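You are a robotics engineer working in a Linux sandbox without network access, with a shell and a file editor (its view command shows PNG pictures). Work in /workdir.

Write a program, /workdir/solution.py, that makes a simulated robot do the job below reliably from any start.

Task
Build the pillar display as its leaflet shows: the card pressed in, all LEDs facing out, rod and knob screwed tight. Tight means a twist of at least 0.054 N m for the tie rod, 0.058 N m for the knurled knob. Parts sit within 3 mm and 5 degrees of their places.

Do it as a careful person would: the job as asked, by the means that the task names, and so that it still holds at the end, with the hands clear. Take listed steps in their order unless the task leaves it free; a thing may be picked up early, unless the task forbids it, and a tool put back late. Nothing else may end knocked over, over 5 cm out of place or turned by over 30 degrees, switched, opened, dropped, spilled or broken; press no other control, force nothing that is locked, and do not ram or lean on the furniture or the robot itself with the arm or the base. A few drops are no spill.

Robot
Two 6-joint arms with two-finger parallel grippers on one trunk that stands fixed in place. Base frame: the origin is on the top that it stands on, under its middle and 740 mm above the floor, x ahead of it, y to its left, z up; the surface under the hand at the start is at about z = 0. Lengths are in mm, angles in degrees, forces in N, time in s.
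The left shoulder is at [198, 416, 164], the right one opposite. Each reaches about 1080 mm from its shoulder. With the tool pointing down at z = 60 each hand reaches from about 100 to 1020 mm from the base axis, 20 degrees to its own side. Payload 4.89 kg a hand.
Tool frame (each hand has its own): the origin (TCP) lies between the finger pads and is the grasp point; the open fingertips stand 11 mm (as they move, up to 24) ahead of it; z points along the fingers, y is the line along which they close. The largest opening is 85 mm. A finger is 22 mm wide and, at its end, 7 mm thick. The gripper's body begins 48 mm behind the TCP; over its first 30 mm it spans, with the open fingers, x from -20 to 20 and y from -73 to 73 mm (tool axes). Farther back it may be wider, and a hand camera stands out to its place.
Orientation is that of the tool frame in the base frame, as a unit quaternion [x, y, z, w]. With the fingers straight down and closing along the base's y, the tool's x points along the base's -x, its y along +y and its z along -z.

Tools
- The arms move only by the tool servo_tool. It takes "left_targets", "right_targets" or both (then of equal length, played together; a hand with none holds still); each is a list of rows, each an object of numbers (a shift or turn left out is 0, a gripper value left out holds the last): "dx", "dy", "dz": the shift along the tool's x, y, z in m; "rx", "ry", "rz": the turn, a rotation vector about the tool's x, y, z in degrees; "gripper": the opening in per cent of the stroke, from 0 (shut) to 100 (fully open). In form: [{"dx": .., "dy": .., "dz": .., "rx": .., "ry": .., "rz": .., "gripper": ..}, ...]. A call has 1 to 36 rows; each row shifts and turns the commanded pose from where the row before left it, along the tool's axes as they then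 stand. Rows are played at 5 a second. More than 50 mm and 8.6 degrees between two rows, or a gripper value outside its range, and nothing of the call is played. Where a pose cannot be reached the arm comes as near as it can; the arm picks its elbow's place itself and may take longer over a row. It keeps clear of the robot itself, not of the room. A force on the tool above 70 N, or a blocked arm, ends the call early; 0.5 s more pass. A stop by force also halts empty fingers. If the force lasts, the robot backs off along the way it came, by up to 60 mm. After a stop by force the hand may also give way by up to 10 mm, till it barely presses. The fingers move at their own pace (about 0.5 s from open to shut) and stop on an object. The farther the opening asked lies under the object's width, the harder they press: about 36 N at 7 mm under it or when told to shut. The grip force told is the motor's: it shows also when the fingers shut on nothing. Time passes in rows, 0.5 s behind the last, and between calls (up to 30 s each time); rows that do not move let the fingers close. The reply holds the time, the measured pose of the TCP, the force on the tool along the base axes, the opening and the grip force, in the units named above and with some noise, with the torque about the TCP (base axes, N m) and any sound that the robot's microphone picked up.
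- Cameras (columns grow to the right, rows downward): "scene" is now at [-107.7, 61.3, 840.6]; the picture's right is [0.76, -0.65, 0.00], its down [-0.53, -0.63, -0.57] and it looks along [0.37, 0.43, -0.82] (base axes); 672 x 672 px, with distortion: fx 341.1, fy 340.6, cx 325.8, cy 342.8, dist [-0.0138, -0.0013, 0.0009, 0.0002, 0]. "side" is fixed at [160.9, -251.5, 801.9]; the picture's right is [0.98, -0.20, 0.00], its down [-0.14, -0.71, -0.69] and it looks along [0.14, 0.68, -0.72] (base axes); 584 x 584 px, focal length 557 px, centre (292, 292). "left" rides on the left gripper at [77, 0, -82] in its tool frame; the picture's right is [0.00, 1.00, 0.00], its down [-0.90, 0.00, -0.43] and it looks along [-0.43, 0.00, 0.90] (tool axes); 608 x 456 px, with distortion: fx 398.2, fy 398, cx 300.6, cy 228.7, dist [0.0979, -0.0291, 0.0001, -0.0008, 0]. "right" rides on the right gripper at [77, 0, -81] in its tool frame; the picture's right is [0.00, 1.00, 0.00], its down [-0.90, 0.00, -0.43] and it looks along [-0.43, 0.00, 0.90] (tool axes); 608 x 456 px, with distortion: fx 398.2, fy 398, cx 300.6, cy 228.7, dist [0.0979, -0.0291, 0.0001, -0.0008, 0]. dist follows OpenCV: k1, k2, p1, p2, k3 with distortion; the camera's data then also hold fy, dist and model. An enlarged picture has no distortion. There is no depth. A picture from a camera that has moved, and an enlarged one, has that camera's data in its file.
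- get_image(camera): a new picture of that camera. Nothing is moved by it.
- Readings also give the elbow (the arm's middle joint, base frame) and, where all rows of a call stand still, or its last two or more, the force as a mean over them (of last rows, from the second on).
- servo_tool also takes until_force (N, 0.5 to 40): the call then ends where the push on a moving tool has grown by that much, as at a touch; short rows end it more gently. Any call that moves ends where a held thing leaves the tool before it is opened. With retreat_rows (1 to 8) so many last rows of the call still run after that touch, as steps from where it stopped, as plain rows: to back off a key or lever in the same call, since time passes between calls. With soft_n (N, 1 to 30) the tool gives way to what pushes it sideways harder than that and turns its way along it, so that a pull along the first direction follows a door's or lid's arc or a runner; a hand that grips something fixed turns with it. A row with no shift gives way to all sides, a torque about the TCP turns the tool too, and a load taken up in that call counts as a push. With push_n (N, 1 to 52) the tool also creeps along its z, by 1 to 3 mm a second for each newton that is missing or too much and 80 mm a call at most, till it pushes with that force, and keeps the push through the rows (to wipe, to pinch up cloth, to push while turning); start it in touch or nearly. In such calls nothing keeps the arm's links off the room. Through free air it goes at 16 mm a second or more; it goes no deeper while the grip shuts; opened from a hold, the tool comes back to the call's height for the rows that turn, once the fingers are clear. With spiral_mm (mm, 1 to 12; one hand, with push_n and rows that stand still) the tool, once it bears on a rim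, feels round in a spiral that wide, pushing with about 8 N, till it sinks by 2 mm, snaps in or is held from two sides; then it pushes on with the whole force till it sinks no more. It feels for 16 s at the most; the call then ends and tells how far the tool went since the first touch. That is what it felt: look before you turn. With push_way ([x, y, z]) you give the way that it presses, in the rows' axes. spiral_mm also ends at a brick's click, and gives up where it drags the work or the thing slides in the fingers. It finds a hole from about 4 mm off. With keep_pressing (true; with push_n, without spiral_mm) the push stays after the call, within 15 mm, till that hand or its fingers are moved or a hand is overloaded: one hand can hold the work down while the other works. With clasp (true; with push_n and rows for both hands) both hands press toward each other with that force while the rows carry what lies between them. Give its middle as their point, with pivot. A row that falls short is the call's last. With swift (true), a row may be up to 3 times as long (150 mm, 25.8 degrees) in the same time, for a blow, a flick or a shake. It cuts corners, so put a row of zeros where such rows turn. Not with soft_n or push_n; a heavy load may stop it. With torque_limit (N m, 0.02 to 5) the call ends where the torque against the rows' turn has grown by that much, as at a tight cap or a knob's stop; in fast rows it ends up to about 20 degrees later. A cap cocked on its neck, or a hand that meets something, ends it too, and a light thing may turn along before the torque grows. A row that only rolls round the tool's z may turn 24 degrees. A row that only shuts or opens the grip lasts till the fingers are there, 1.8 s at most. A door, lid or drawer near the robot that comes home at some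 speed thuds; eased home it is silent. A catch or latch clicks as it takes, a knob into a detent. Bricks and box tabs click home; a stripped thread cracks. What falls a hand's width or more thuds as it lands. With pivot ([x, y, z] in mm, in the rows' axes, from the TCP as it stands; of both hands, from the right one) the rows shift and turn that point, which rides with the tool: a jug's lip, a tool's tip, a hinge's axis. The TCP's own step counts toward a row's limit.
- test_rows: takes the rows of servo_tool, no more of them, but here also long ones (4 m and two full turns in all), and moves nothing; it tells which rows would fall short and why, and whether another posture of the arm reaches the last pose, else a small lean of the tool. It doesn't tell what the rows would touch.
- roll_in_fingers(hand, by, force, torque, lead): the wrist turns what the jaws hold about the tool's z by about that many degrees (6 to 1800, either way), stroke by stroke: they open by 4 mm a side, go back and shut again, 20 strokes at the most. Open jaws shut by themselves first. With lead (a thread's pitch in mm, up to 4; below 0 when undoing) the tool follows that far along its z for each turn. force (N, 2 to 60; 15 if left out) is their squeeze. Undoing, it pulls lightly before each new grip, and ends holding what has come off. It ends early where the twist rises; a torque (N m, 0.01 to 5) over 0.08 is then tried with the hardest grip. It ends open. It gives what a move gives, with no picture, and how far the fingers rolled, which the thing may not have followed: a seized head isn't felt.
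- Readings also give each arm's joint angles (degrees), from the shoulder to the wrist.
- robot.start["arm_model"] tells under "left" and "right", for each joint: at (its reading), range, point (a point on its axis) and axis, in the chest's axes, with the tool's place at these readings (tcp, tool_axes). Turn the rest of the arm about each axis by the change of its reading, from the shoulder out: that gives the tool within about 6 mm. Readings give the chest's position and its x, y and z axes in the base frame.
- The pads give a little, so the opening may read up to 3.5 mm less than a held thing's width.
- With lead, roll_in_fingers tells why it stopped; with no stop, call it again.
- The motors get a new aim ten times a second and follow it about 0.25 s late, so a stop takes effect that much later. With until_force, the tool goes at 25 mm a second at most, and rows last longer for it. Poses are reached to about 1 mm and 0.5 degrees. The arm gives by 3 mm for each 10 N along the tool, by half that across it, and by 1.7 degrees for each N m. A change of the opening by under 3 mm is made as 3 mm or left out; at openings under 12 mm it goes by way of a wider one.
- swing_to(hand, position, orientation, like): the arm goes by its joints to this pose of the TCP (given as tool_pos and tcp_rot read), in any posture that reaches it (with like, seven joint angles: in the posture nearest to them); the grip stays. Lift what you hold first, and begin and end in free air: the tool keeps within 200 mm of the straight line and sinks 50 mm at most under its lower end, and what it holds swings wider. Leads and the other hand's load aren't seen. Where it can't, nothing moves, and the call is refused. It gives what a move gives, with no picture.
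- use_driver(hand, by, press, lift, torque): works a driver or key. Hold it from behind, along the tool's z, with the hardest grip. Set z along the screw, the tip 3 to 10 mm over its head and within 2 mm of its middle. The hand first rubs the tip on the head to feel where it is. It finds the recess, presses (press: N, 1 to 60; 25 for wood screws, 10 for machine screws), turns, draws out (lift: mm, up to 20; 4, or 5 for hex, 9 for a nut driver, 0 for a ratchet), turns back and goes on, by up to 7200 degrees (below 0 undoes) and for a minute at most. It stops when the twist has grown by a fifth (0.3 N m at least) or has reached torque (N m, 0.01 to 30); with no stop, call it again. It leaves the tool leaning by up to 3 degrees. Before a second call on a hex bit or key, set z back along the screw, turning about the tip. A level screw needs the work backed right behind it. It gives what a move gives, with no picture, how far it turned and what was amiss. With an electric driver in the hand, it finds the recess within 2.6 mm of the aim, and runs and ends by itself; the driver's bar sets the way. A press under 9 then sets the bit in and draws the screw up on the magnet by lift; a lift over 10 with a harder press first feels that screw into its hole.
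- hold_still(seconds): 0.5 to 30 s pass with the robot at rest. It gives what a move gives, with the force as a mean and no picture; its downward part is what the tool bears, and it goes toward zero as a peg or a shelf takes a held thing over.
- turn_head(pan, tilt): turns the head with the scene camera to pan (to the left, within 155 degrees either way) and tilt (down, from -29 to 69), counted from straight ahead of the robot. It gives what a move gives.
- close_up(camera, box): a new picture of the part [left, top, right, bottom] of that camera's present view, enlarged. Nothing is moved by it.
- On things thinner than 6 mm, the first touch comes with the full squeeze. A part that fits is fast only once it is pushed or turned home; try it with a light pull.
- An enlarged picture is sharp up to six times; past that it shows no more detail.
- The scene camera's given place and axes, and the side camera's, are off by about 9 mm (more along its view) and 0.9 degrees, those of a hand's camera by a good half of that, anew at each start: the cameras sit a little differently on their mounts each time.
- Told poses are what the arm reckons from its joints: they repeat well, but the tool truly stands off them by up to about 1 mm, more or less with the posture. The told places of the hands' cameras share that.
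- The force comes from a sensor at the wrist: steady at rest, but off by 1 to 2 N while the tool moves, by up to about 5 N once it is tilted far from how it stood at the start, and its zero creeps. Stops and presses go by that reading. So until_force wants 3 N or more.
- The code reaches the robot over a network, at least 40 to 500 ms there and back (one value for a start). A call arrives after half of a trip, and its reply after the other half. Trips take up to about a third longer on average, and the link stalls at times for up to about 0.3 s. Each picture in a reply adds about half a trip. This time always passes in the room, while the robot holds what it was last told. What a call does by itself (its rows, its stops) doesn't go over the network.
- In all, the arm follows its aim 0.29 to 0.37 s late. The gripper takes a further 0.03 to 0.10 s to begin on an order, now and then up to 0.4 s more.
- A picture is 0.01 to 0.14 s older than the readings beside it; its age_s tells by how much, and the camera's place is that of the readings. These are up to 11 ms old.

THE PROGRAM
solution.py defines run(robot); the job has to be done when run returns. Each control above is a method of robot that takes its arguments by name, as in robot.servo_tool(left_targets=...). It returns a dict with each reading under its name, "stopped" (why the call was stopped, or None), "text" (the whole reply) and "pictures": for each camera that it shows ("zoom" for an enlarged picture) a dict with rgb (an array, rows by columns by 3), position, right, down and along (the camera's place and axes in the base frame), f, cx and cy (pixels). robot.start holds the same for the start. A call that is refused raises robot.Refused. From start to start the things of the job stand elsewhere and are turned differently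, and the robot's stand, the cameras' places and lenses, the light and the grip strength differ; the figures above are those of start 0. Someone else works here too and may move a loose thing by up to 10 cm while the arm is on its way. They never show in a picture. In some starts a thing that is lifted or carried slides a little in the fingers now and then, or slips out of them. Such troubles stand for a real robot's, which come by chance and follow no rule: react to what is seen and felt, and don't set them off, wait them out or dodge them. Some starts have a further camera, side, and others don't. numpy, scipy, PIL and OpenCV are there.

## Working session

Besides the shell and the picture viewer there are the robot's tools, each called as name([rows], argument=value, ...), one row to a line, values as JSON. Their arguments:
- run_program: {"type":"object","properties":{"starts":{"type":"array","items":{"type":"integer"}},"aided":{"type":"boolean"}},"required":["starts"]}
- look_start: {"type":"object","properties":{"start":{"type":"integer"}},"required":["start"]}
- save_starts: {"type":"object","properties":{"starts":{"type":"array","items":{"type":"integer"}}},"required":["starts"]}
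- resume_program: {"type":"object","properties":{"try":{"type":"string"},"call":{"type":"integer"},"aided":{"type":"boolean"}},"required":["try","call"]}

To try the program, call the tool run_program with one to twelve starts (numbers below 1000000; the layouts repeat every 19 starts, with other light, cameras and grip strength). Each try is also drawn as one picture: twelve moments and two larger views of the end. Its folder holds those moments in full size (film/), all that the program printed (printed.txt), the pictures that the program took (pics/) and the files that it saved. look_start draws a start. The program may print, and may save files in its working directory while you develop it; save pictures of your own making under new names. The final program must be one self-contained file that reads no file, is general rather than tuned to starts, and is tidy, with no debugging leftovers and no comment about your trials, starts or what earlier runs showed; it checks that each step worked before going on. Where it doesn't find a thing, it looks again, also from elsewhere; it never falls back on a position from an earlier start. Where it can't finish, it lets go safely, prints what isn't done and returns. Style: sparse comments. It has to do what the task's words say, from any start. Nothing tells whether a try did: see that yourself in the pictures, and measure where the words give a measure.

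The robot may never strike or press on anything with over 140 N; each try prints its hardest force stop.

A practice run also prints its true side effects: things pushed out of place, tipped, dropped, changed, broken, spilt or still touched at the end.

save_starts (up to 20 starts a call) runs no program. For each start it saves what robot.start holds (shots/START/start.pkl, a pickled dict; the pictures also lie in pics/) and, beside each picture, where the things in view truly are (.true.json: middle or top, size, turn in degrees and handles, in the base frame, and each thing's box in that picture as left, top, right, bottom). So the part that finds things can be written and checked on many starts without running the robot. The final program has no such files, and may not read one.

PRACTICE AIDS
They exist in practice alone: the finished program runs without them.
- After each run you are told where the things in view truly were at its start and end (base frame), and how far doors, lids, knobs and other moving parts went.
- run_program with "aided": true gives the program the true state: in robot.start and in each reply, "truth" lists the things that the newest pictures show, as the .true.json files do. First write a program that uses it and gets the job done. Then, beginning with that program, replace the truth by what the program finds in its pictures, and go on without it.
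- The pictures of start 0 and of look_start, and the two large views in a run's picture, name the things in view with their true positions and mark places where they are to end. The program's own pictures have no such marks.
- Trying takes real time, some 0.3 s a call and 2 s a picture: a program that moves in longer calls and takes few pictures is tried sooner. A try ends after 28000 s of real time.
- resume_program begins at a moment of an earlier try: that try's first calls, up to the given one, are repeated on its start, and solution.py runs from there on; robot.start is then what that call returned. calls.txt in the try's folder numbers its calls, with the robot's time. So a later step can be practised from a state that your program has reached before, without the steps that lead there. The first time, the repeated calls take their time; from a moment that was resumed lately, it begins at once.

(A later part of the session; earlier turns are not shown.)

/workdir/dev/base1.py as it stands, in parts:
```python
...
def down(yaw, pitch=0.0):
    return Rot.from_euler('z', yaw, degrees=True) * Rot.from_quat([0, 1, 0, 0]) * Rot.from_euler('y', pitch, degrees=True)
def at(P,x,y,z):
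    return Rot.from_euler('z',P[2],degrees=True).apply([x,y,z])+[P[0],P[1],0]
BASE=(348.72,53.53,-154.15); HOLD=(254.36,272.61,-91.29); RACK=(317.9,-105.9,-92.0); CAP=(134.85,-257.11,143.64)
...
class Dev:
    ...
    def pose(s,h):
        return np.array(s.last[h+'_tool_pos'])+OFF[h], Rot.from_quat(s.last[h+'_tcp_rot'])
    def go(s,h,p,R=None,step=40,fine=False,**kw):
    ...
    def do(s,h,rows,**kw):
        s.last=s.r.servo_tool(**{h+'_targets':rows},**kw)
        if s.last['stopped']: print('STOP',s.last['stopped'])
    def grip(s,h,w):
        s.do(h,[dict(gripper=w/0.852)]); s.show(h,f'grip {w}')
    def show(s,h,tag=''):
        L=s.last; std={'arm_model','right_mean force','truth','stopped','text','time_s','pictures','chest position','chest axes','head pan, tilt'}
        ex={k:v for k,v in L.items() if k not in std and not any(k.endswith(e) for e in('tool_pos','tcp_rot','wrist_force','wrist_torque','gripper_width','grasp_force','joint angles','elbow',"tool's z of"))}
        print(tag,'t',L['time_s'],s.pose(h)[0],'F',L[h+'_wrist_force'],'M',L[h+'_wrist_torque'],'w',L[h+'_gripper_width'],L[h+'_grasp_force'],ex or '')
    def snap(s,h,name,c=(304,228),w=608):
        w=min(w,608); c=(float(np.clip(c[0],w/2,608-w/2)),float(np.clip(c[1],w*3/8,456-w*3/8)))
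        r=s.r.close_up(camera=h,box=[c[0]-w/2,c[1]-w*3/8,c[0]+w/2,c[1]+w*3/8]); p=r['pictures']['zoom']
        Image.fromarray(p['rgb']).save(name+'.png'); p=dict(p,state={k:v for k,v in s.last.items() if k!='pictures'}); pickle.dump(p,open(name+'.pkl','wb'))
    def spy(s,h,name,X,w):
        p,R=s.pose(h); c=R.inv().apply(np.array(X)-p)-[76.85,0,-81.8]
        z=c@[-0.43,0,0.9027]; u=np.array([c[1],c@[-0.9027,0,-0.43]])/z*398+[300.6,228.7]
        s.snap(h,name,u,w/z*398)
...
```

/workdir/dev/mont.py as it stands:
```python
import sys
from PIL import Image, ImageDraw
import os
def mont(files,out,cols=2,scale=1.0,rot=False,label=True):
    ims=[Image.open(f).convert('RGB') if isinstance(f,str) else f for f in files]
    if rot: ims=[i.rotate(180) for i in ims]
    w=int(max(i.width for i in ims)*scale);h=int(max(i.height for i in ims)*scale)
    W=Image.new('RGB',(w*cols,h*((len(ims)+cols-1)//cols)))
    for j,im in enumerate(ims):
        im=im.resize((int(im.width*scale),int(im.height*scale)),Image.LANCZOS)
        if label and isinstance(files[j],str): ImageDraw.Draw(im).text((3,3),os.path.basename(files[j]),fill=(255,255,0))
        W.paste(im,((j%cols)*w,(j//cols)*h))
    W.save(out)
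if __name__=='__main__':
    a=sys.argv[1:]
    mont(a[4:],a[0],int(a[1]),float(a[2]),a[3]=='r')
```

resume_program(try="011_start4", call=116, aided=true)

```text
start 4: the program ran to its end; ended at 419 s after 124 calls; force stops 0; side effects: pillar rod is still touched; picture: runs/013_start4/film.png
truly, at the start (base frame, mm): pillar base middle [349.0, 54.0, 21.0], turned -154.0 degrees; corner post middle [224.0, 328.0, 75.0], turned -91.0 degrees; corner post middle [223.0, 273.0, 75.0], turned -91.0 degrees; corner post middle [288.0, 327.0, 75.0], turned -91.0 degrees; corner post middle [287.0, 272.0, 75.0], turned -91.0 degrees; narrow led module middle [237.0, -103.0, 64.0], turned -92.0 degrees; narrow led module middle [291.0, -105.0, 64.0], turned -92.0 degrees; narrow led module middle [345.0, -107.0, 64.0], turned -92.0 degrees; narrow led module middle [399.0, -108.0, 64.0], turned -92.0 degrees; pillar cap middle [135.0, -257.0, 13.0], turned 144.0 degrees; player card middle [286.0, 217.0, 34.0], turned -91.0 degrees; tie rod middle [219.0, 220.0, 83.0], turned -91.0 degrees; knurled knob middle [178.0, -4.0, 9.0], turned -139.0 degrees; pillar leaflet middle [570.0, 154.0, 133.0], turned -88.0 degrees; module holder middle [318.0, -106.0, 14.0], turned -92.0 degrees; post holder middle [255.0, 273.0, 14.0], turned -91.0 degrees
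truly, at the end (base frame, mm): pillar base middle [349.0, 54.0, 21.0], turned -154.0 degrees; corner post middle [223.0, 328.0, 75.0], turned -91.0 degrees; corner post middle [222.0, 273.0, 75.0], turned -91.0 degrees; corner post middle [287.0, 327.0, 75.0], turned -91.0 degrees; corner post middle [286.0, 272.0, 75.0], turned -91.0 degrees; narrow led module middle [237.0, -103.0, 64.0], turned -92.0 degrees; narrow led module middle [291.0, -105.0, 64.0], turned -92.0 degrees; narrow led module middle [345.0, -107.0, 64.0], turned -92.0 degrees; narrow led module middle [399.0, -108.0, 64.0], turned -92.0 degrees; pillar cap middle [135.0, -257.0, 13.0], turned 144.0 degrees; player card middle [355.0, 38.0, 65.0], turned 26.0 degrees; tie rod middle [349.0, 53.0, 105.0], turned -154.0 degrees; knurled knob middle [178.0, -4.0, 9.0], turned -139.0 degrees; module holder middle [318.0, -106.0, 14.0], turned -92.0 degrees; pillar leaflet middle [570.0, 154.0, 133.0], turned -88.0 degrees; post holder middle [254.0, 273.0, 14.0], turned -91.0 degrees
[{'name': 'tie rod', 'centre': [349.0, 54.0, 106.0], 'size': [12.0, 12.0, 157.0], 'yaw': -156.0, 'tilt': 0, 'foot_top_z': [27.0, 185.0]}, {'name': 'knurled knob', 'centre': [178.0, -4.0, 9.0], 'size': [28.0, 28.0, 17.0], 'yaw': -139.0, 'tilt': 0, 'foot_top_z': [0.0, 17.0]}]
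None [-0.02, -0.01, -0.02, -0.02, -0.02] q7 -9.0 w 19.2 rod -47.0 [26.0, 184.0]
grip 0 t 301.0 [349.05  52.88 147.9 ] F [-1.0, 0.1, 0.4] M [-0.03, 0.04, -0.02] w 11.6 28.9 {'left_mean force': [-0.97, -0.14, 0.6]}
shut [-0.02, -0.01, 0.0, 0.0, 0.0] q7 111.1 w 11.6 rod -47.0 [26.0, 184.0]
0 [0.0, 0.0, 0.0, 0.0] q7 101.0 w 11.6 rod -57.0 [26.0, 184.0] 
1 [0.01, 0.01, 0.01, 0.01] q7 90.8 w 11.6 rod -67.0 [26.0, 184.0] 
2 [0.0, -0.02, -0.02, -0.02] q7 81.1 w 11.6 rod -77.0 [26.0, 184.0] 
3 [0.02, 0.0, 0.0, 0.01] q7 71.1 w 11.6 rod -87.0 [26.0, 184.0] 
4 [0.01, 0.0, 0.01, 0.01] q7 60.9 w 11.6 rod -97.0 [26.0, 184.0] 
5 [0.02, 0.02, 0.02, 0.01] q7 50.9 w 11.6 rod -107.0 [26.0, 184.0] 
6 [-0.01, -0.03, -0.03, -0.03] q7 48.0 w 11.6 rod -110.0 [26.0, 184.0] 
7 [-0.01, -0.01, -0.01, -0.01] q7 45.2 w 11.6 rod -113.0 [26.0, 184.0] 
8 [0.01, 0.01, 0.0, 0.0] q7 41.9 w 11.6 rod -116.0 [26.0, 184.0] 
9 [0.01, 0.0, 0.01, 0.0] q7 39.0 w 11.6 rod -119.0 [26.0, 184.0] 
10 [0.01, 0.01, 0.01, 0.0] q7 36.1 w 11.6 rod -122.0 [26.0, 184.0] 
11 [0.0, -0.01, 0.0, -0.01] q7 33.0 w 11.6 rod -125.0 [26.0, 184.0] 
12 [0.01, 0.01, 0.01, 0.01] q7 29.8 w 11.6 rod -128.0 [26.0, 184.0] 
13 [0.05, 0.04, 0.03, 0.04] q7 27.1 w 11.6 rod -131.0 [26.0, 184.0] 
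14 [0.04, 0.04, 0.04, 0.04] q7 23.9 w 11.6 rod -134.0 [26.0, 184.0] 
15 [0.05, 0.05, 0.04, 0.04] q7 21.1 w 11.6 rod -137.0 [26.0, 184.0] 
16 [0.05, 0.03, 0.02, 0.01] q7 17.9 w 11.6 rod -140.0 [26.0, 184.0] 
17 [0.07, 0.06, 0.06, 0.05] q7 15.2 w 11.6 rod -143.0 [26.0, 184.0] 
18 [0.08, 0.05, 0.04, 0.04] q7 11.9 w 11.6 rod -146.0 [26.0, 184.0] 
19 [0.09, 0.07, 0.04, 0.03] q7 8.9 w 11.6 rod -149.0 [26.0, 184.0] 
20 [0.1, 0.06, 0.05, 0.02] q7 6.0 w 11.6 rod -151.0 [26.0, 184.0] 
21 [0.1, 0.07, 0.05, 0.03] q7 2.8 w 11.6 rod -154.0 [26.0, 184.0]
```

```bash
cd /workdir; cat dev/base1.py > solution.py; cat >> solution.py <<'E'
def run(robot):
    d=Dev(robot); h='left'
    d.go(h,d.pose(h)[0]+[0,0,120]); d.grip(h,30)
    HOLD=(253.6,272.8,-91.3)
    for i,((hx,hy),(bx,by)) in enumerate(zip([(0,-32),(0,32),(-55,-32),(-55,32)],[(1,1),(-1,1),(1,-1),(-1,-1)])):
        yaw=HOLD[2]+90
        d.go(h,at(HOLD,hx,hy,260),down(yaw)); d.go(h,at(HOLD,hx,hy,190),down(yaw))
        if i==0: d.snap(h,'post_pre',(290,260),400)
        d.go(h,at(HOLD,hx,hy,141),down(yaw),step=15); d.grip(h,0)
        d.go(h,at(HOLD,hx,hy,175),step=10); d.show(h,'lifted'); d.go(h,at(HOLD,hx,hy,340))
        yaw=BASE[2]+180
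        d.go(h,at(BASE,37.5*bx,37.5*by,340),down(yaw))
        if i==0: d.spy('right','post_spy0',d.pose(h)[0]-[0,0,125],70)
        d.go(h,at(BASE,37.5*bx,37.5*by,180),down(yaw),fine=True)
        if i in(0,3): d.snap(h,f'post_over{i}',(290,230),300)
        d.go(h,at(BASE,37.5*bx,37.5*by,140),step=3,until_force=8); d.show(h,'in')
        d.do(h,[{},{}]); d.show(h)
        d.grip(h,30); d.go(h,d.pose(h)[0]+[0,0,110])
    d.snap(h,'posts',(290,230),500)
    d.go(h,at(BASE,0,0,290)+down(yaw).apply([-20,0,0]),down(yaw));d.snap(h,'posts2',(290,230),400)
    yaw=RACK[2]+90-90
    d.go(h,at(RACK,0,27,260),down(yaw)); d.go(h,at(RACK,0,27,180),down(yaw),fine=True); d.snap(h,'mod_pre',(290,260),400)
    d.go(h,at(RACK,0,27,126),down(yaw),step=15); d.grip(h,0)
    d.go(h,at(RACK,0,27,160),step=10); d.show(h,'lifted'); d.go(h,at(RACK,0,27,330))
    d.go(h,[420,-20,330],down(-90)); d.snap(h,'mod_hand',(290,260),400); d.spy('right','mod_spy0',[420,-20,270],180)
    d.go(h,[420,-20,330],down(0)); d.spy('right','mod_spy1',[420,-20,270],180)
    d.go(h,[420,-20,330],down(-180+20)); d.spy('right','mod_spy2',[420,-20,230],100)
E
```

```text
(no output)
```

resume_program(try="011_start4", call=117)

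```text
start 4: the program ran to its end; ended at 430 s after 76 calls; force stops 0; side effects: pillar module is still touched; picture: runs/014_start4/film.png
truly, at the start (base frame, mm): pillar base middle [349.0, 54.0, 21.0], turned -154.0 degrees; corner post middle [224.0, 328.0, 75.0], turned -91.0 degrees; corner post middle [223.0, 273.0, 75.0], turned -91.0 degrees; corner post middle [288.0, 327.0, 75.0], turned -91.0 degrees; corner post middle [287.0, 272.0, 75.0], turned -91.0 degrees; narrow led module middle [237.0, -103.0, 64.0], turned -92.0 degrees; narrow led module middle [291.0, -105.0, 64.0], turned -92.0 degrees; narrow led module middle [345.0, -107.0, 64.0], turned -92.0 degrees; narrow led module middle [399.0, -108.0, 64.0], turned -92.0 degrees; pillar cap middle [135.0, -257.0, 13.0], turned 144.0 degrees; player card middle [286.0, 217.0, 34.0], turned -91.0 degrees; tie rod middle [219.0, 220.0, 83.0], turned -91.0 degrees; knurled knob middle [178.0, -4.0, 9.0], turned -139.0 degrees; pillar leaflet middle [570.0, 154.0, 133.0], turned -88.0 degrees; module holder middle [318.0, -106.0, 14.0], turned -92.0 degrees; post holder middle [255.0, 273.0, 14.0], turned -91.0 degrees
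truly, at the end (base frame, mm): pillar base middle [349.0, 54.0, 21.0], turned -154.0 degrees; corner post middle [299.0, 71.0, 85.0], turned -64.0 degrees; corner post middle [331.0, 3.0, 85.0], turned -64.0 degrees; corner post middle [366.0, 104.0, 85.0], turned -64.0 degrees; corner post middle [399.0, 37.0, 85.0], turned -64.0 degrees; narrow led module middle [237.0, -103.0, 64.0], turned -92.0 degrees; narrow led module middle [291.0, -105.0, 64.0], turned -92.0 degrees; narrow led module middle [420.0, -20.0, 270.0], turned -160.0 degrees; narrow led module middle [399.0, -108.0, 64.0], turned -92.0 degrees; pillar cap middle [135.0, -257.0, 13.0], turned 144.0 degrees; player card middle [356.0, 38.0, 65.0], turned 26.0 degrees; tie rod middle [349.0, 54.0, 105.0], turned -148.0 degrees; knurled knob middle [178.0, -4.0, 9.0], turned -139.0 degrees; module holder middle [318.0, -106.0, 14.0], turned -92.0 degrees; side lock middle [359.0, -438.0, 16.0], turned -90.0 degrees; pillar leaflet middle [570.0, 154.0, 133.0], turned -88.0 degrees
now lies on the row's line, as far along as the tool got"}
 t 350.7 [398.85  36.08 151.2 ] F [-0.4, -0.5, 0.5] M [0.02, -0.07, -0.02] w 14.8 28.9 {'left_mean force': [-0.35, -0.51, 0.51]}
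grip 30 t 352.0 [398.85  37.18 151.3 ] F [-0.3, -0.4, 0.3] M [0.03, -0.04, 0.0] w 30.4 0.0 {'left_mean force': [-0.27, -0.34, 0.29]}
grip 0 t 360.9 [222.95 329.18 150.5 ] F [-0.2, -0.7, 1.1] M [0.06, -0.01, 0.0] w 14.8 28.8 {'left_mean force': [-0.32, -0.61, 0.75]}
lifted t 362.5 [222.45 328.38 175.  ] F [-0.1, -0.7, -0.4] M [0.09, -0.03, -0.03] w 14.8 28.6 
  err [0.43 0.15 0.1 ] [-0.03  0.11 -0.2 ]
STOP stopped in row 9 (left hand): the force on the tool changed by as much as was asked; the commanded pose now lies on the row's line, as far along as the tool got
in t 372.7 [298.85  70.68 161.  ] F [-0.3, -0.7, 1.7] M [0.04, -0.02, 0.01] w 14.8 28.0 {'stopped in row 9 (left hand)': "the force on the tool changed by as much as was asked; the commanded pose now lies on the row's line, as far along as the tool got"}
 t 374.0 [298.85  70.78 161.  ] F [-0.2, -1.0, 1.0] M [0.09, -0.04, 0.01] w 14.8 29.0 {'left_mean force': [-0.18, -0.93, 1.01]}
grip 30 t 375.2 [298.85  70.78 160.9 ] F [0.1, -0.5, 0.5] M [0.04, 0.01, 0.0] w 30.4 0.0 {'left_mean force': [-0.07, -0.58, 0.67]}
grip 0 t 384.0 [287.25 327.78 141.4 ] F [-0.3, -0.7, 0.7] M [0.07, -0.04, 0.0] w 14.8 28.5 {'left_mean force': [-0.18, -0.51, 0.74]}
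lifted t 385.9 [287.25 326.28 175.3 ] F [0.1, -0.7, -1.2] M [0.08, 0.02, -0.01] w 14.8 28.7 
  err [0.43 0.55 0.6 ] [ 0.19 -0.31  0.17]
STOP stopped in row 13 (left hand): the force on the tool changed by as much as was asked; the commanded pose now lies on the row's line, as far along as the tool got
in t 397.0 [366.35 103.38 151.6 ] F [0.0, -0.4, 0.8] M [0.06, -0.04, -0.01] w 14.8 28.7 {'stopped in row 13 (left hand)': "the force on the tool changed by as much as was asked; the commanded pose now lies on the row's line, as far along as the tool got"}
 t 398.3 [366.25 103.38 151.6 ] F [0.1, -0.3, 0.3] M [0.04, -0.03, -0.01] w 14.8 28.8 {'left_mean force': [0.19, -0.4, 0.44]}
grip 30 t 399.5 [366.25 103.38 151.6 ] F [0.1, -0.2, -0.3] M [0.01, 0.03, 0.0] w 30.4 0.0 {'left_mean force': [-0.01, -0.41, 0.35]}
  err [-0.63  0.22  0.  ] [ 0.    0.   -0.11]
grip 0 t 414.5 [ 344.85 -107.12  125.9 ] F [0.2, -0.6, 0.9] M [0.06, -0.07, 0.0] w 13.3 29.0 {'left_mean force': [0.07, -0.53, 0.86]}
lifted t 416.3 [ 344.85 -106.92  159.9 ] F [-0.1, -0.7, -0.2] M [0.07, -0.01, -0.01] w 13.3 29.2
```

```bash
cd /workdir; R=runs/014_start4; head -16 $R/printed.txt | cut -c1-150; python3 dev/mont.py /tmp/a.png 3 0.85 r $R/post_pre.png $R/post_spy0.png $R/post_over0.png $R/post_over3.png $R/posts2.png $R/mod_pre.png $R/mod_hand.png $R/mod_spy0.png $R/mod_spy1.png; tail -1 $R/calls.txt
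```

```text
grip 30 t 303.1 [348.45  53.08 267.2 ] F [0.0, -0.2, -0.1] M [0.02, 0.0, -0.02] w 30.0 0.1 {'left_mean force': [0.0, -0.37, -0.16]}
grip 0 t 311.6 [222.05 273.58 141.1 ] F [-0.6, -0.4, 0.9] M [0.02, -0.04, 0.02] w 14.8 28.5 {'left_mean force': [-0.04, -0.34, 0.98]}
lifted t 313.4 [221.55 273.28 175.  ] F [-0.1, -0.3, -0.6] M [0.03, -0.02, -0.03] w 14.8 28.6 
  err [-0.37  0.05  0.2 ] [-0.26 -0.41 -0.2 ]
STOP stopped in row 12 (left hand): the force on the tool changed by as much as was asked; the commanded pose now lies on the row's line, as far along
in t 325.4 [331.75   3.18 152.5 ] F [-0.2, -0.2, 0.9] M [0.07, 0.02, 0.02] w 14.8 28.6 {'stopped in row 12 (left hand)': "the force on the tool change
 t 326.7 [331.75   3.18 152.5 ] F [0.0, -0.4, 0.5] M [0.1, 0.05, 0.02] w 14.8 29.0 {'left_mean force': [-0.17, -0.3, 0.47]}
grip 30 t 327.9 [331.75   3.18 152.5 ] F [-0.1, -0.6, 0.6] M [0.08, -0.03, 0.02] w 30.4 0.1 {'left_mean force': [-0.06, -0.45, 0.3]}
grip 0 t 336.6 [285.85 271.38 141.2 ] F [0.0, -0.3, 1.4] M [0.06, 0.0, 0.02] w 15.2 28.6 {'left_mean force': [0.08, -0.35, 1.05]}
lifted t 338.4 [285.75 272.28 175.2 ] F [-0.1, -0.8, -0.5] M [0.09, -0.02, -0.02] w 15.2 28.8 
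  err [-0.47  0.35  0.8 ] [ 0.06  0.25 -0.31]
STOP stopped in row 13 (left hand): the force on the tool changed by as much as was asked; the commanded pose now lies on the row's line, as far along
in t 349.5 [398.85  36.08 151.2 ] F [-0.4, -0.6, 1.5] M [0.04, -0.07, -0.01] w 14.8 28.6 {'stopped in row 13 (left hand)': "the force on the tool chan
 t 350.7 [398.85  36.08 151.2 ] F [-0.4, -0.5, 0.5] M [0.02, -0.07, -0.02] w 14.8 28.9 {'left_mean force': [-0.35, -0.51, 0.51]}
grip 30 t 352.0 [398.85  37.18 151.3 ] F [-0.3, -0.4, 0.3] M [0.03, -0.04, 0.0] w 30.4 0.0 {'left_mean force': [-0.27, -0.34, 0.29]}
grip 0 t 360.9 [222.95 329.18 150.5 ] F [-0.2, -0.7, 1.1] M [0.06, -0.01, 0.0] w 14.8 28.8 {'left_mean force': [-0.32, -0.61, 0.75]}
193 430.1 s close_up
```

View /tmp/a.png

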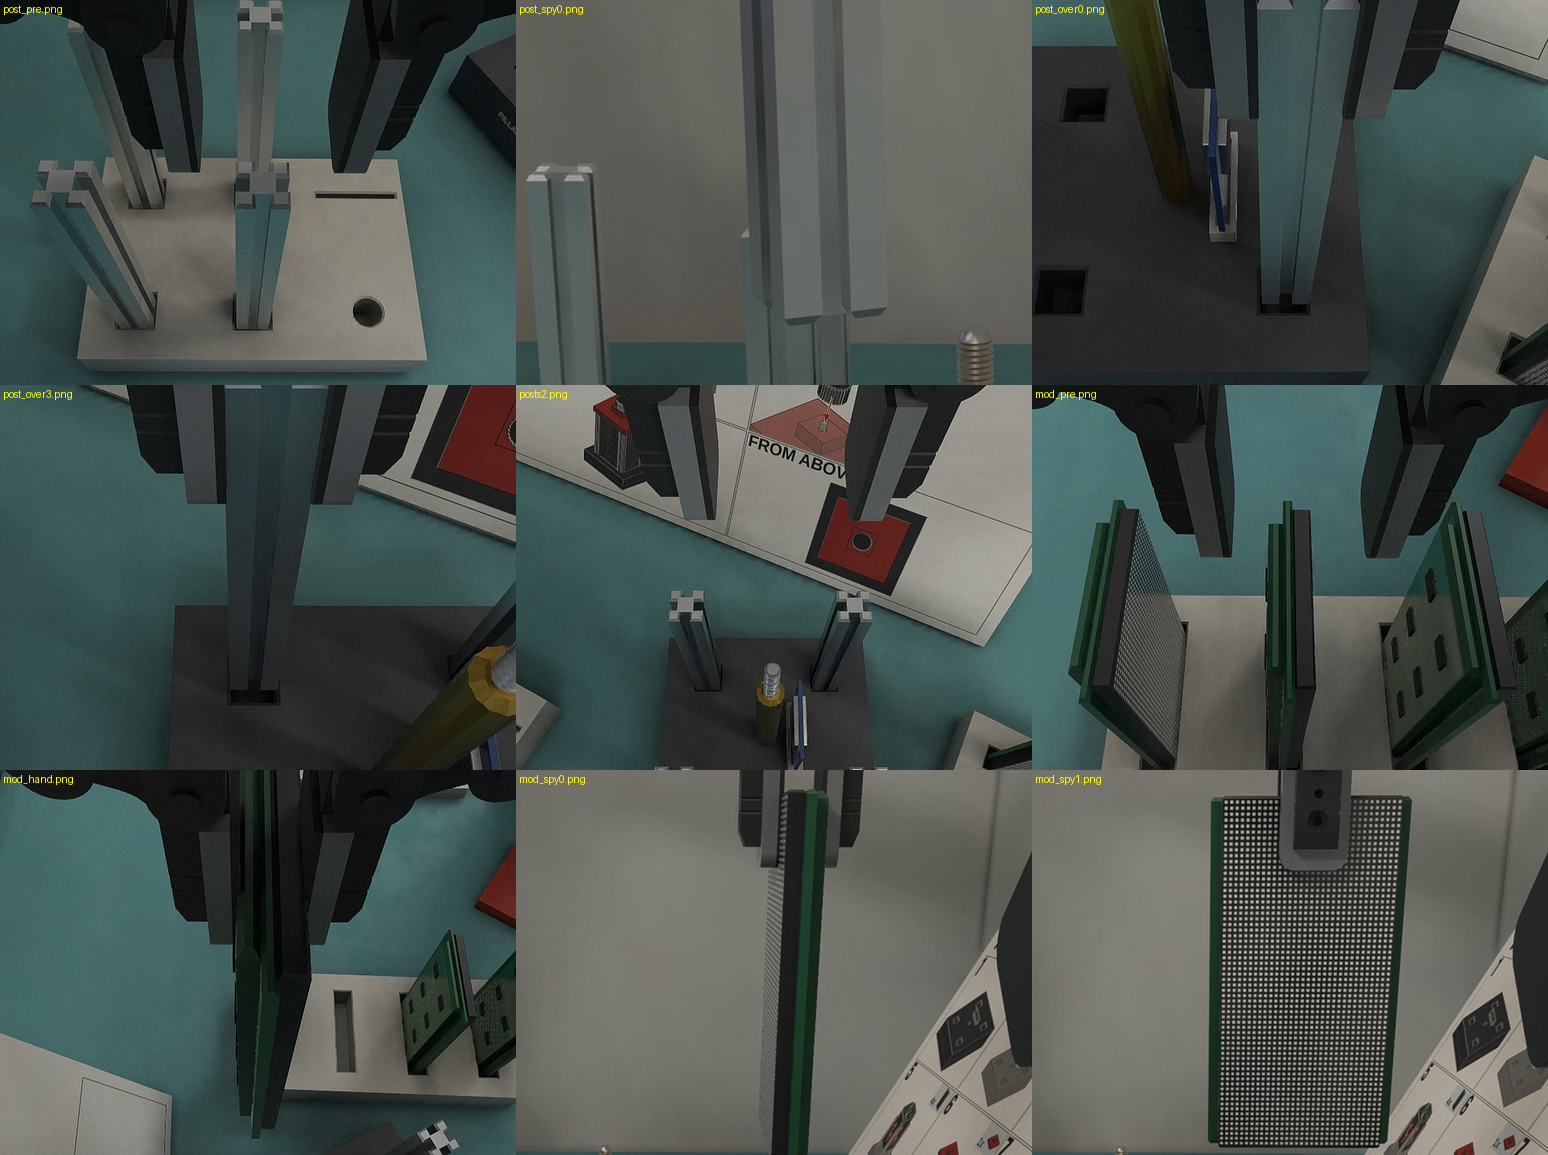

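```bash
cd /workdir; sed -i "s/ex={k:v for k,v in L.items() if k not in std/ex={k:v for k,v in L.items() if k not in std and not k.startswith('stopped') and 'mean' not in k/; s/print('STOP',s.last\['stopped'\])/print('STOP',s.last['stopped'][:70])/" dev/base1.py; cat dev/base1.py > solution.py; cat >> solution.py <<'E'
def run(robot):
    d=Dev(robot); h='left'
    B=BASE
    d.go(h,at(B,0,-37.5,330),down(B[2])); d.go(h,at(B,0,-37.5,284),down(B[2]),fine=True); d.snap(h,'mod_over',(290,230),300)
    d.go(h,at(B,0,-37.5,169),step=5,until_force=6); d.show(h,'in')
    d.grip(h,19); d.go(h,d.pose(h)[0]+[0,0,110]); d.grip(h,30)
    for ry,side,tilt in ((-27,90,-22),(-81,180,-22),(81,270,-22)):
        off=-6
        def tcp(P,z): return at(P,off,0,z-12)-down(P[2],tilt).apply([0,0,12])
        M=(*at(RACK,0,ry,0)[:2],RACK[2]); Bs=(B[0],B[1],B[2]+side); T=(*at(Bs,0,-37.5,0)[:2],Bs[2])
        d.go(h,tcp(M,260),down(-60,tilt)); d.go(h,tcp(M,200),down(M[2],tilt)); d.go(h,tcp(M,170),down(M[2],tilt),fine=True); d.go(h,tcp(M,124),step=15); d.grip(h,0)
        d.go(h,tcp(M,160),step=10); d.go(h,tcp(M,330))
        d.go(h,tcp(T,330),down(T[2]/2-45,tilt)); d.go(h,tcp(T,330),down(T[2],tilt)); d.go(h,tcp(T,282),down(T[2],tilt),fine=True); d.snap(h,f'mod_over{side}',(290,230),400)
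        d.go(h,tcp(T,148),step=5,until_force=6); d.show(h,f'in {tcp(T,154)}')
        if side==90: d.spy('right','mod_spy3',at(B,0,0,170),160)
        d.grip(h,19); d.go(h,d.pose(h)[0]+[0,0,110]); d.grip(h,30)
    d.go(h,at(B,0,0,300),down(0)); d.snap(h,'top',(290,170),300)
    d.go('right',[480,-330,320],down(0))
    d.go('right',[330,-520,320],down(-20))
    yaw=CAP[2]-180
    d.grip(h,50);d.go(h,at(CAP,0,0,250),down(yaw)); d.go(h,at(CAP,0,0,100),down(yaw),fine=True); d.snap(h,'cap_pre',(290,260),500)
    d.go(h,at(CAP,0,0,36),step=15); d.grip(h,0); d.go(h,at(CAP,0,0,60),step=10); d.show(h); d.go(h,[230,-150,300])
    d.go(h,[380,-20,350],down(-90,-75)); d.go('right',[380,-330,250],Rot.from_euler('z',90,degrees=True)*down(0,-65)); d.spy('right','cap_spy',[380,-45,345],190)
E
```

```text
(no output)
```

resume_program(try="014_start4", call=192)

```text
start 4: the program ran to its end; ended at 575 s after 76 calls; force stops 0; side effects: none; picture: runs/015_start4/film.png
truly, at the start (base frame, mm): pillar base middle [349.0, 54.0, 21.0], turned -154.0 degrees; corner post middle [224.0, 328.0, 75.0], turned -91.0 degrees; corner post middle [223.0, 273.0, 75.0], turned -91.0 degrees; corner post middle [288.0, 327.0, 75.0], turned -91.0 degrees; corner post middle [287.0, 272.0, 75.0], turned -91.0 degrees; narrow led module middle [237.0, -103.0, 64.0], turned -92.0 degrees; narrow led module middle [291.0, -105.0, 64.0], turned -92.0 degrees; narrow led module middle [345.0, -107.0, 64.0], turned -92.0 degrees; narrow led module middle [399.0, -108.0, 64.0], turned -92.0 degrees; pillar cap middle [135.0, -257.0, 13.0], turned 144.0 degrees; player card middle [286.0, 217.0, 34.0], turned -91.0 degrees; tie rod middle [219.0, 220.0, 83.0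], turned -91.0 degrees; knurled knob middle [178.0, -4.0, 9.0], turned -139.0 degrees; pillar leaflet middle [570.0, 154.0, 133.0], turned -88.0 degrees; module holder middle [318.0, -106.0, 14.0], turned -92.0 degrees; post holder middle [255.0, 273.0, 14.0], turned -91.0 degrees
truly, at the end (base frame, mm): pillar base middle [349.0, 54.0, 21.0], turned -154.0 degrees; corner post middle [299.0, 71.0, 85.0], turned -64.0 degrees; corner post middle [332.0, 3.0, 85.0], turned -64.0 degrees; corner post middle [366.0, 104.0, 85.0], turned -64.0 degrees; corner post middle [399.0, 36.0, 85.0], turned -64.0 degrees; narrow led module middle [366.0, 19.0, 94.0], turned 25.0 degrees; narrow led module middle [315.0, 38.0, 94.0], turned -64.0 degrees; narrow led module middle [344.0, -106.0, 64.0], turned -92.0 degrees; narrow led module middle [383.0, 69.0, 94.0], turned 116.0 degrees; pillar cap middle [135.0, -257.0, 13.0], turned 144.0 degrees; player card middle [356.0, 38.0, 65.0], turned 26.0 degrees; tie rod middle [349.0, 54.0, 105.0], turned -148.0 degrees; knurled knob middle [178.0, -4.0, 9.0], turned -139.0 degrees; side lock middle [359.0, -438.0, 16.0], turned -90.0 degrees; carrying handle middle [421.0, -470.0, 26.0], turned -90.0 degrees; magnet foot middle [262.0, -414.0, 18.0], turned -90.0 degrees
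  err [-0.62  0.2  -0.1 ] [0.09 0.14 0.17]
in t 440.6 [332.15  86.88 168.7 ] F [0.0, -0.5, 0.5] M [0.07, 0.0, 0.02] w 0.0 21.5 
grip 19 t 441.8 [332.15  86.88 168.8 ] F [0.1, -0.5, 0.3] M [0.07, 0.02, 0.01] w 18.9 0.0 
grip 30 t 444.7 [331.45  87.08 278.8 ] F [-0.3, -0.3, 0.3] M [0.0, -0.05, 0.0] w 30.0 0.1 
  err [ 0.07 -0.75 -0.13] [ 0.24 -0.09  0.28]
grip 0 t 455.7 [291.15 -94.62 123.6 ] F [0.3, 0.1, 0.0] M [-0.01, 0.04, 0.0] w 13.3 28.6 
  err [ 0.55 -0.14 -0.23] [-0.13 -0.22  0.17]
STOP stopped in row 28 (left hand): the force on the tool changed by as muc
in [310.4   46.62 153.13] t 472.5 [310.75  47.58 153.6 ] F [-0.4, -0.3, -0.1] M [-0.05, 0.04, 0.04] w 12.7 28.6 
grip 19 t 474.3 [310.65  47.68 153.6 ] F [-0.1, -0.1, -0.6] M [0.0, -0.01, 0.03] w 19.2 0.1 
grip 30 t 477.2 [310.15  47.48 263.2 ] F [-0.7, -0.8, -0.7] M [0.06, -0.1, 0.05] w 30.0 0.0 
  err [ 0.63  0.26 -0.43] [ 0.14 -0.21  0.06]
grip 0 t 486.7 [237.55 -93.12 123.5 ] F [-0.3, 0.8, 0.4] M [-0.08, 0.06, 0.01] w 12.7 28.8 
  err [-0.48 -0.63  0.07] [ 0.   -0.11 -0.31]
STOP stopped in row 28 (left hand): the force on the tool changed by as muc
in [355.63  15.21 153.13] t 505.3 [357.05  14.88 153.6 ] F [-0.3, -1.8, 0.6] M [0.15, -0.06, 0.1] w 12.7 29.2 
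grip 19 t 506.6 [357.05  14.98 153.6 ] F [-0.5, -1.6, 0.4] M [0.16, -0.04, 0.1] w 19.2 0.0 
grip 30 t 509.4 [356.35  15.38 264.1 ] F [-0.8, -1.5, 0.2] M [0.15, -0.09, 0.07] w 30.0 0.1 
  err [ 0.63  0.32 -0.53] [-0.35 -0.03  0.11]
grip 0 t 520.1 [399.05 -98.32 123.7 ] F [0.4, 0.1, 0.0] M [0.0, 0.01, 0.02] w 13.3 28.7 
  err [-0.39 -0.46 -0.23] [ 0.4  0.1 -0.2]
STOP stopped in row 28 (left hand): the force on the tool changed by as muc
in [387.04  60.44 153.13] t 541.1 [387.45  59.88 153.8 ] F [-0.3, -0.6, 1.3] M [0.08, 0.01, -0.03] w 12.7 28.8 
grip 19 t 542.3 [387.45  59.88 153.8 ] F [-0.2, -1.3, 0.5] M [0.1, -0.01, -0.05] w 19.2 0.0 
grip 30 t 545.3 [387.35  59.98 263.5 ] F [-0.4, -0.9, 0.8] M [0.04, -0.06, -0.06] w 30.0 0.0 
grip 50 t 557.2 [349.15  53.78 300.7 ] F [0.0, -1.0, 0.4] M [0.1, 0.0, 0.0] w 50.1 0.1 
  err [ 52.2   74.69 160.2 ] [ 0.33 -0.11  8.82]
grip 0 t 564.6 [ 186.95 -182.72  259.4 ] F [-0.4, -0.4, 0.1] M [0.04, -0.04, 0.0] w 0.0 15.9 
 t 565.6 [ 186.95 -182.72  259.4 ] F [-0.2, -0.4, 0.2] M [0.03, -0.01, 0.0] w 0.0 15.8 {'left hand out of reach, approached as far as the arm can': 'row 1 (row 1: the arm would meet the other arm; short by 10.0 mm and 0.0 degrees)'}
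```

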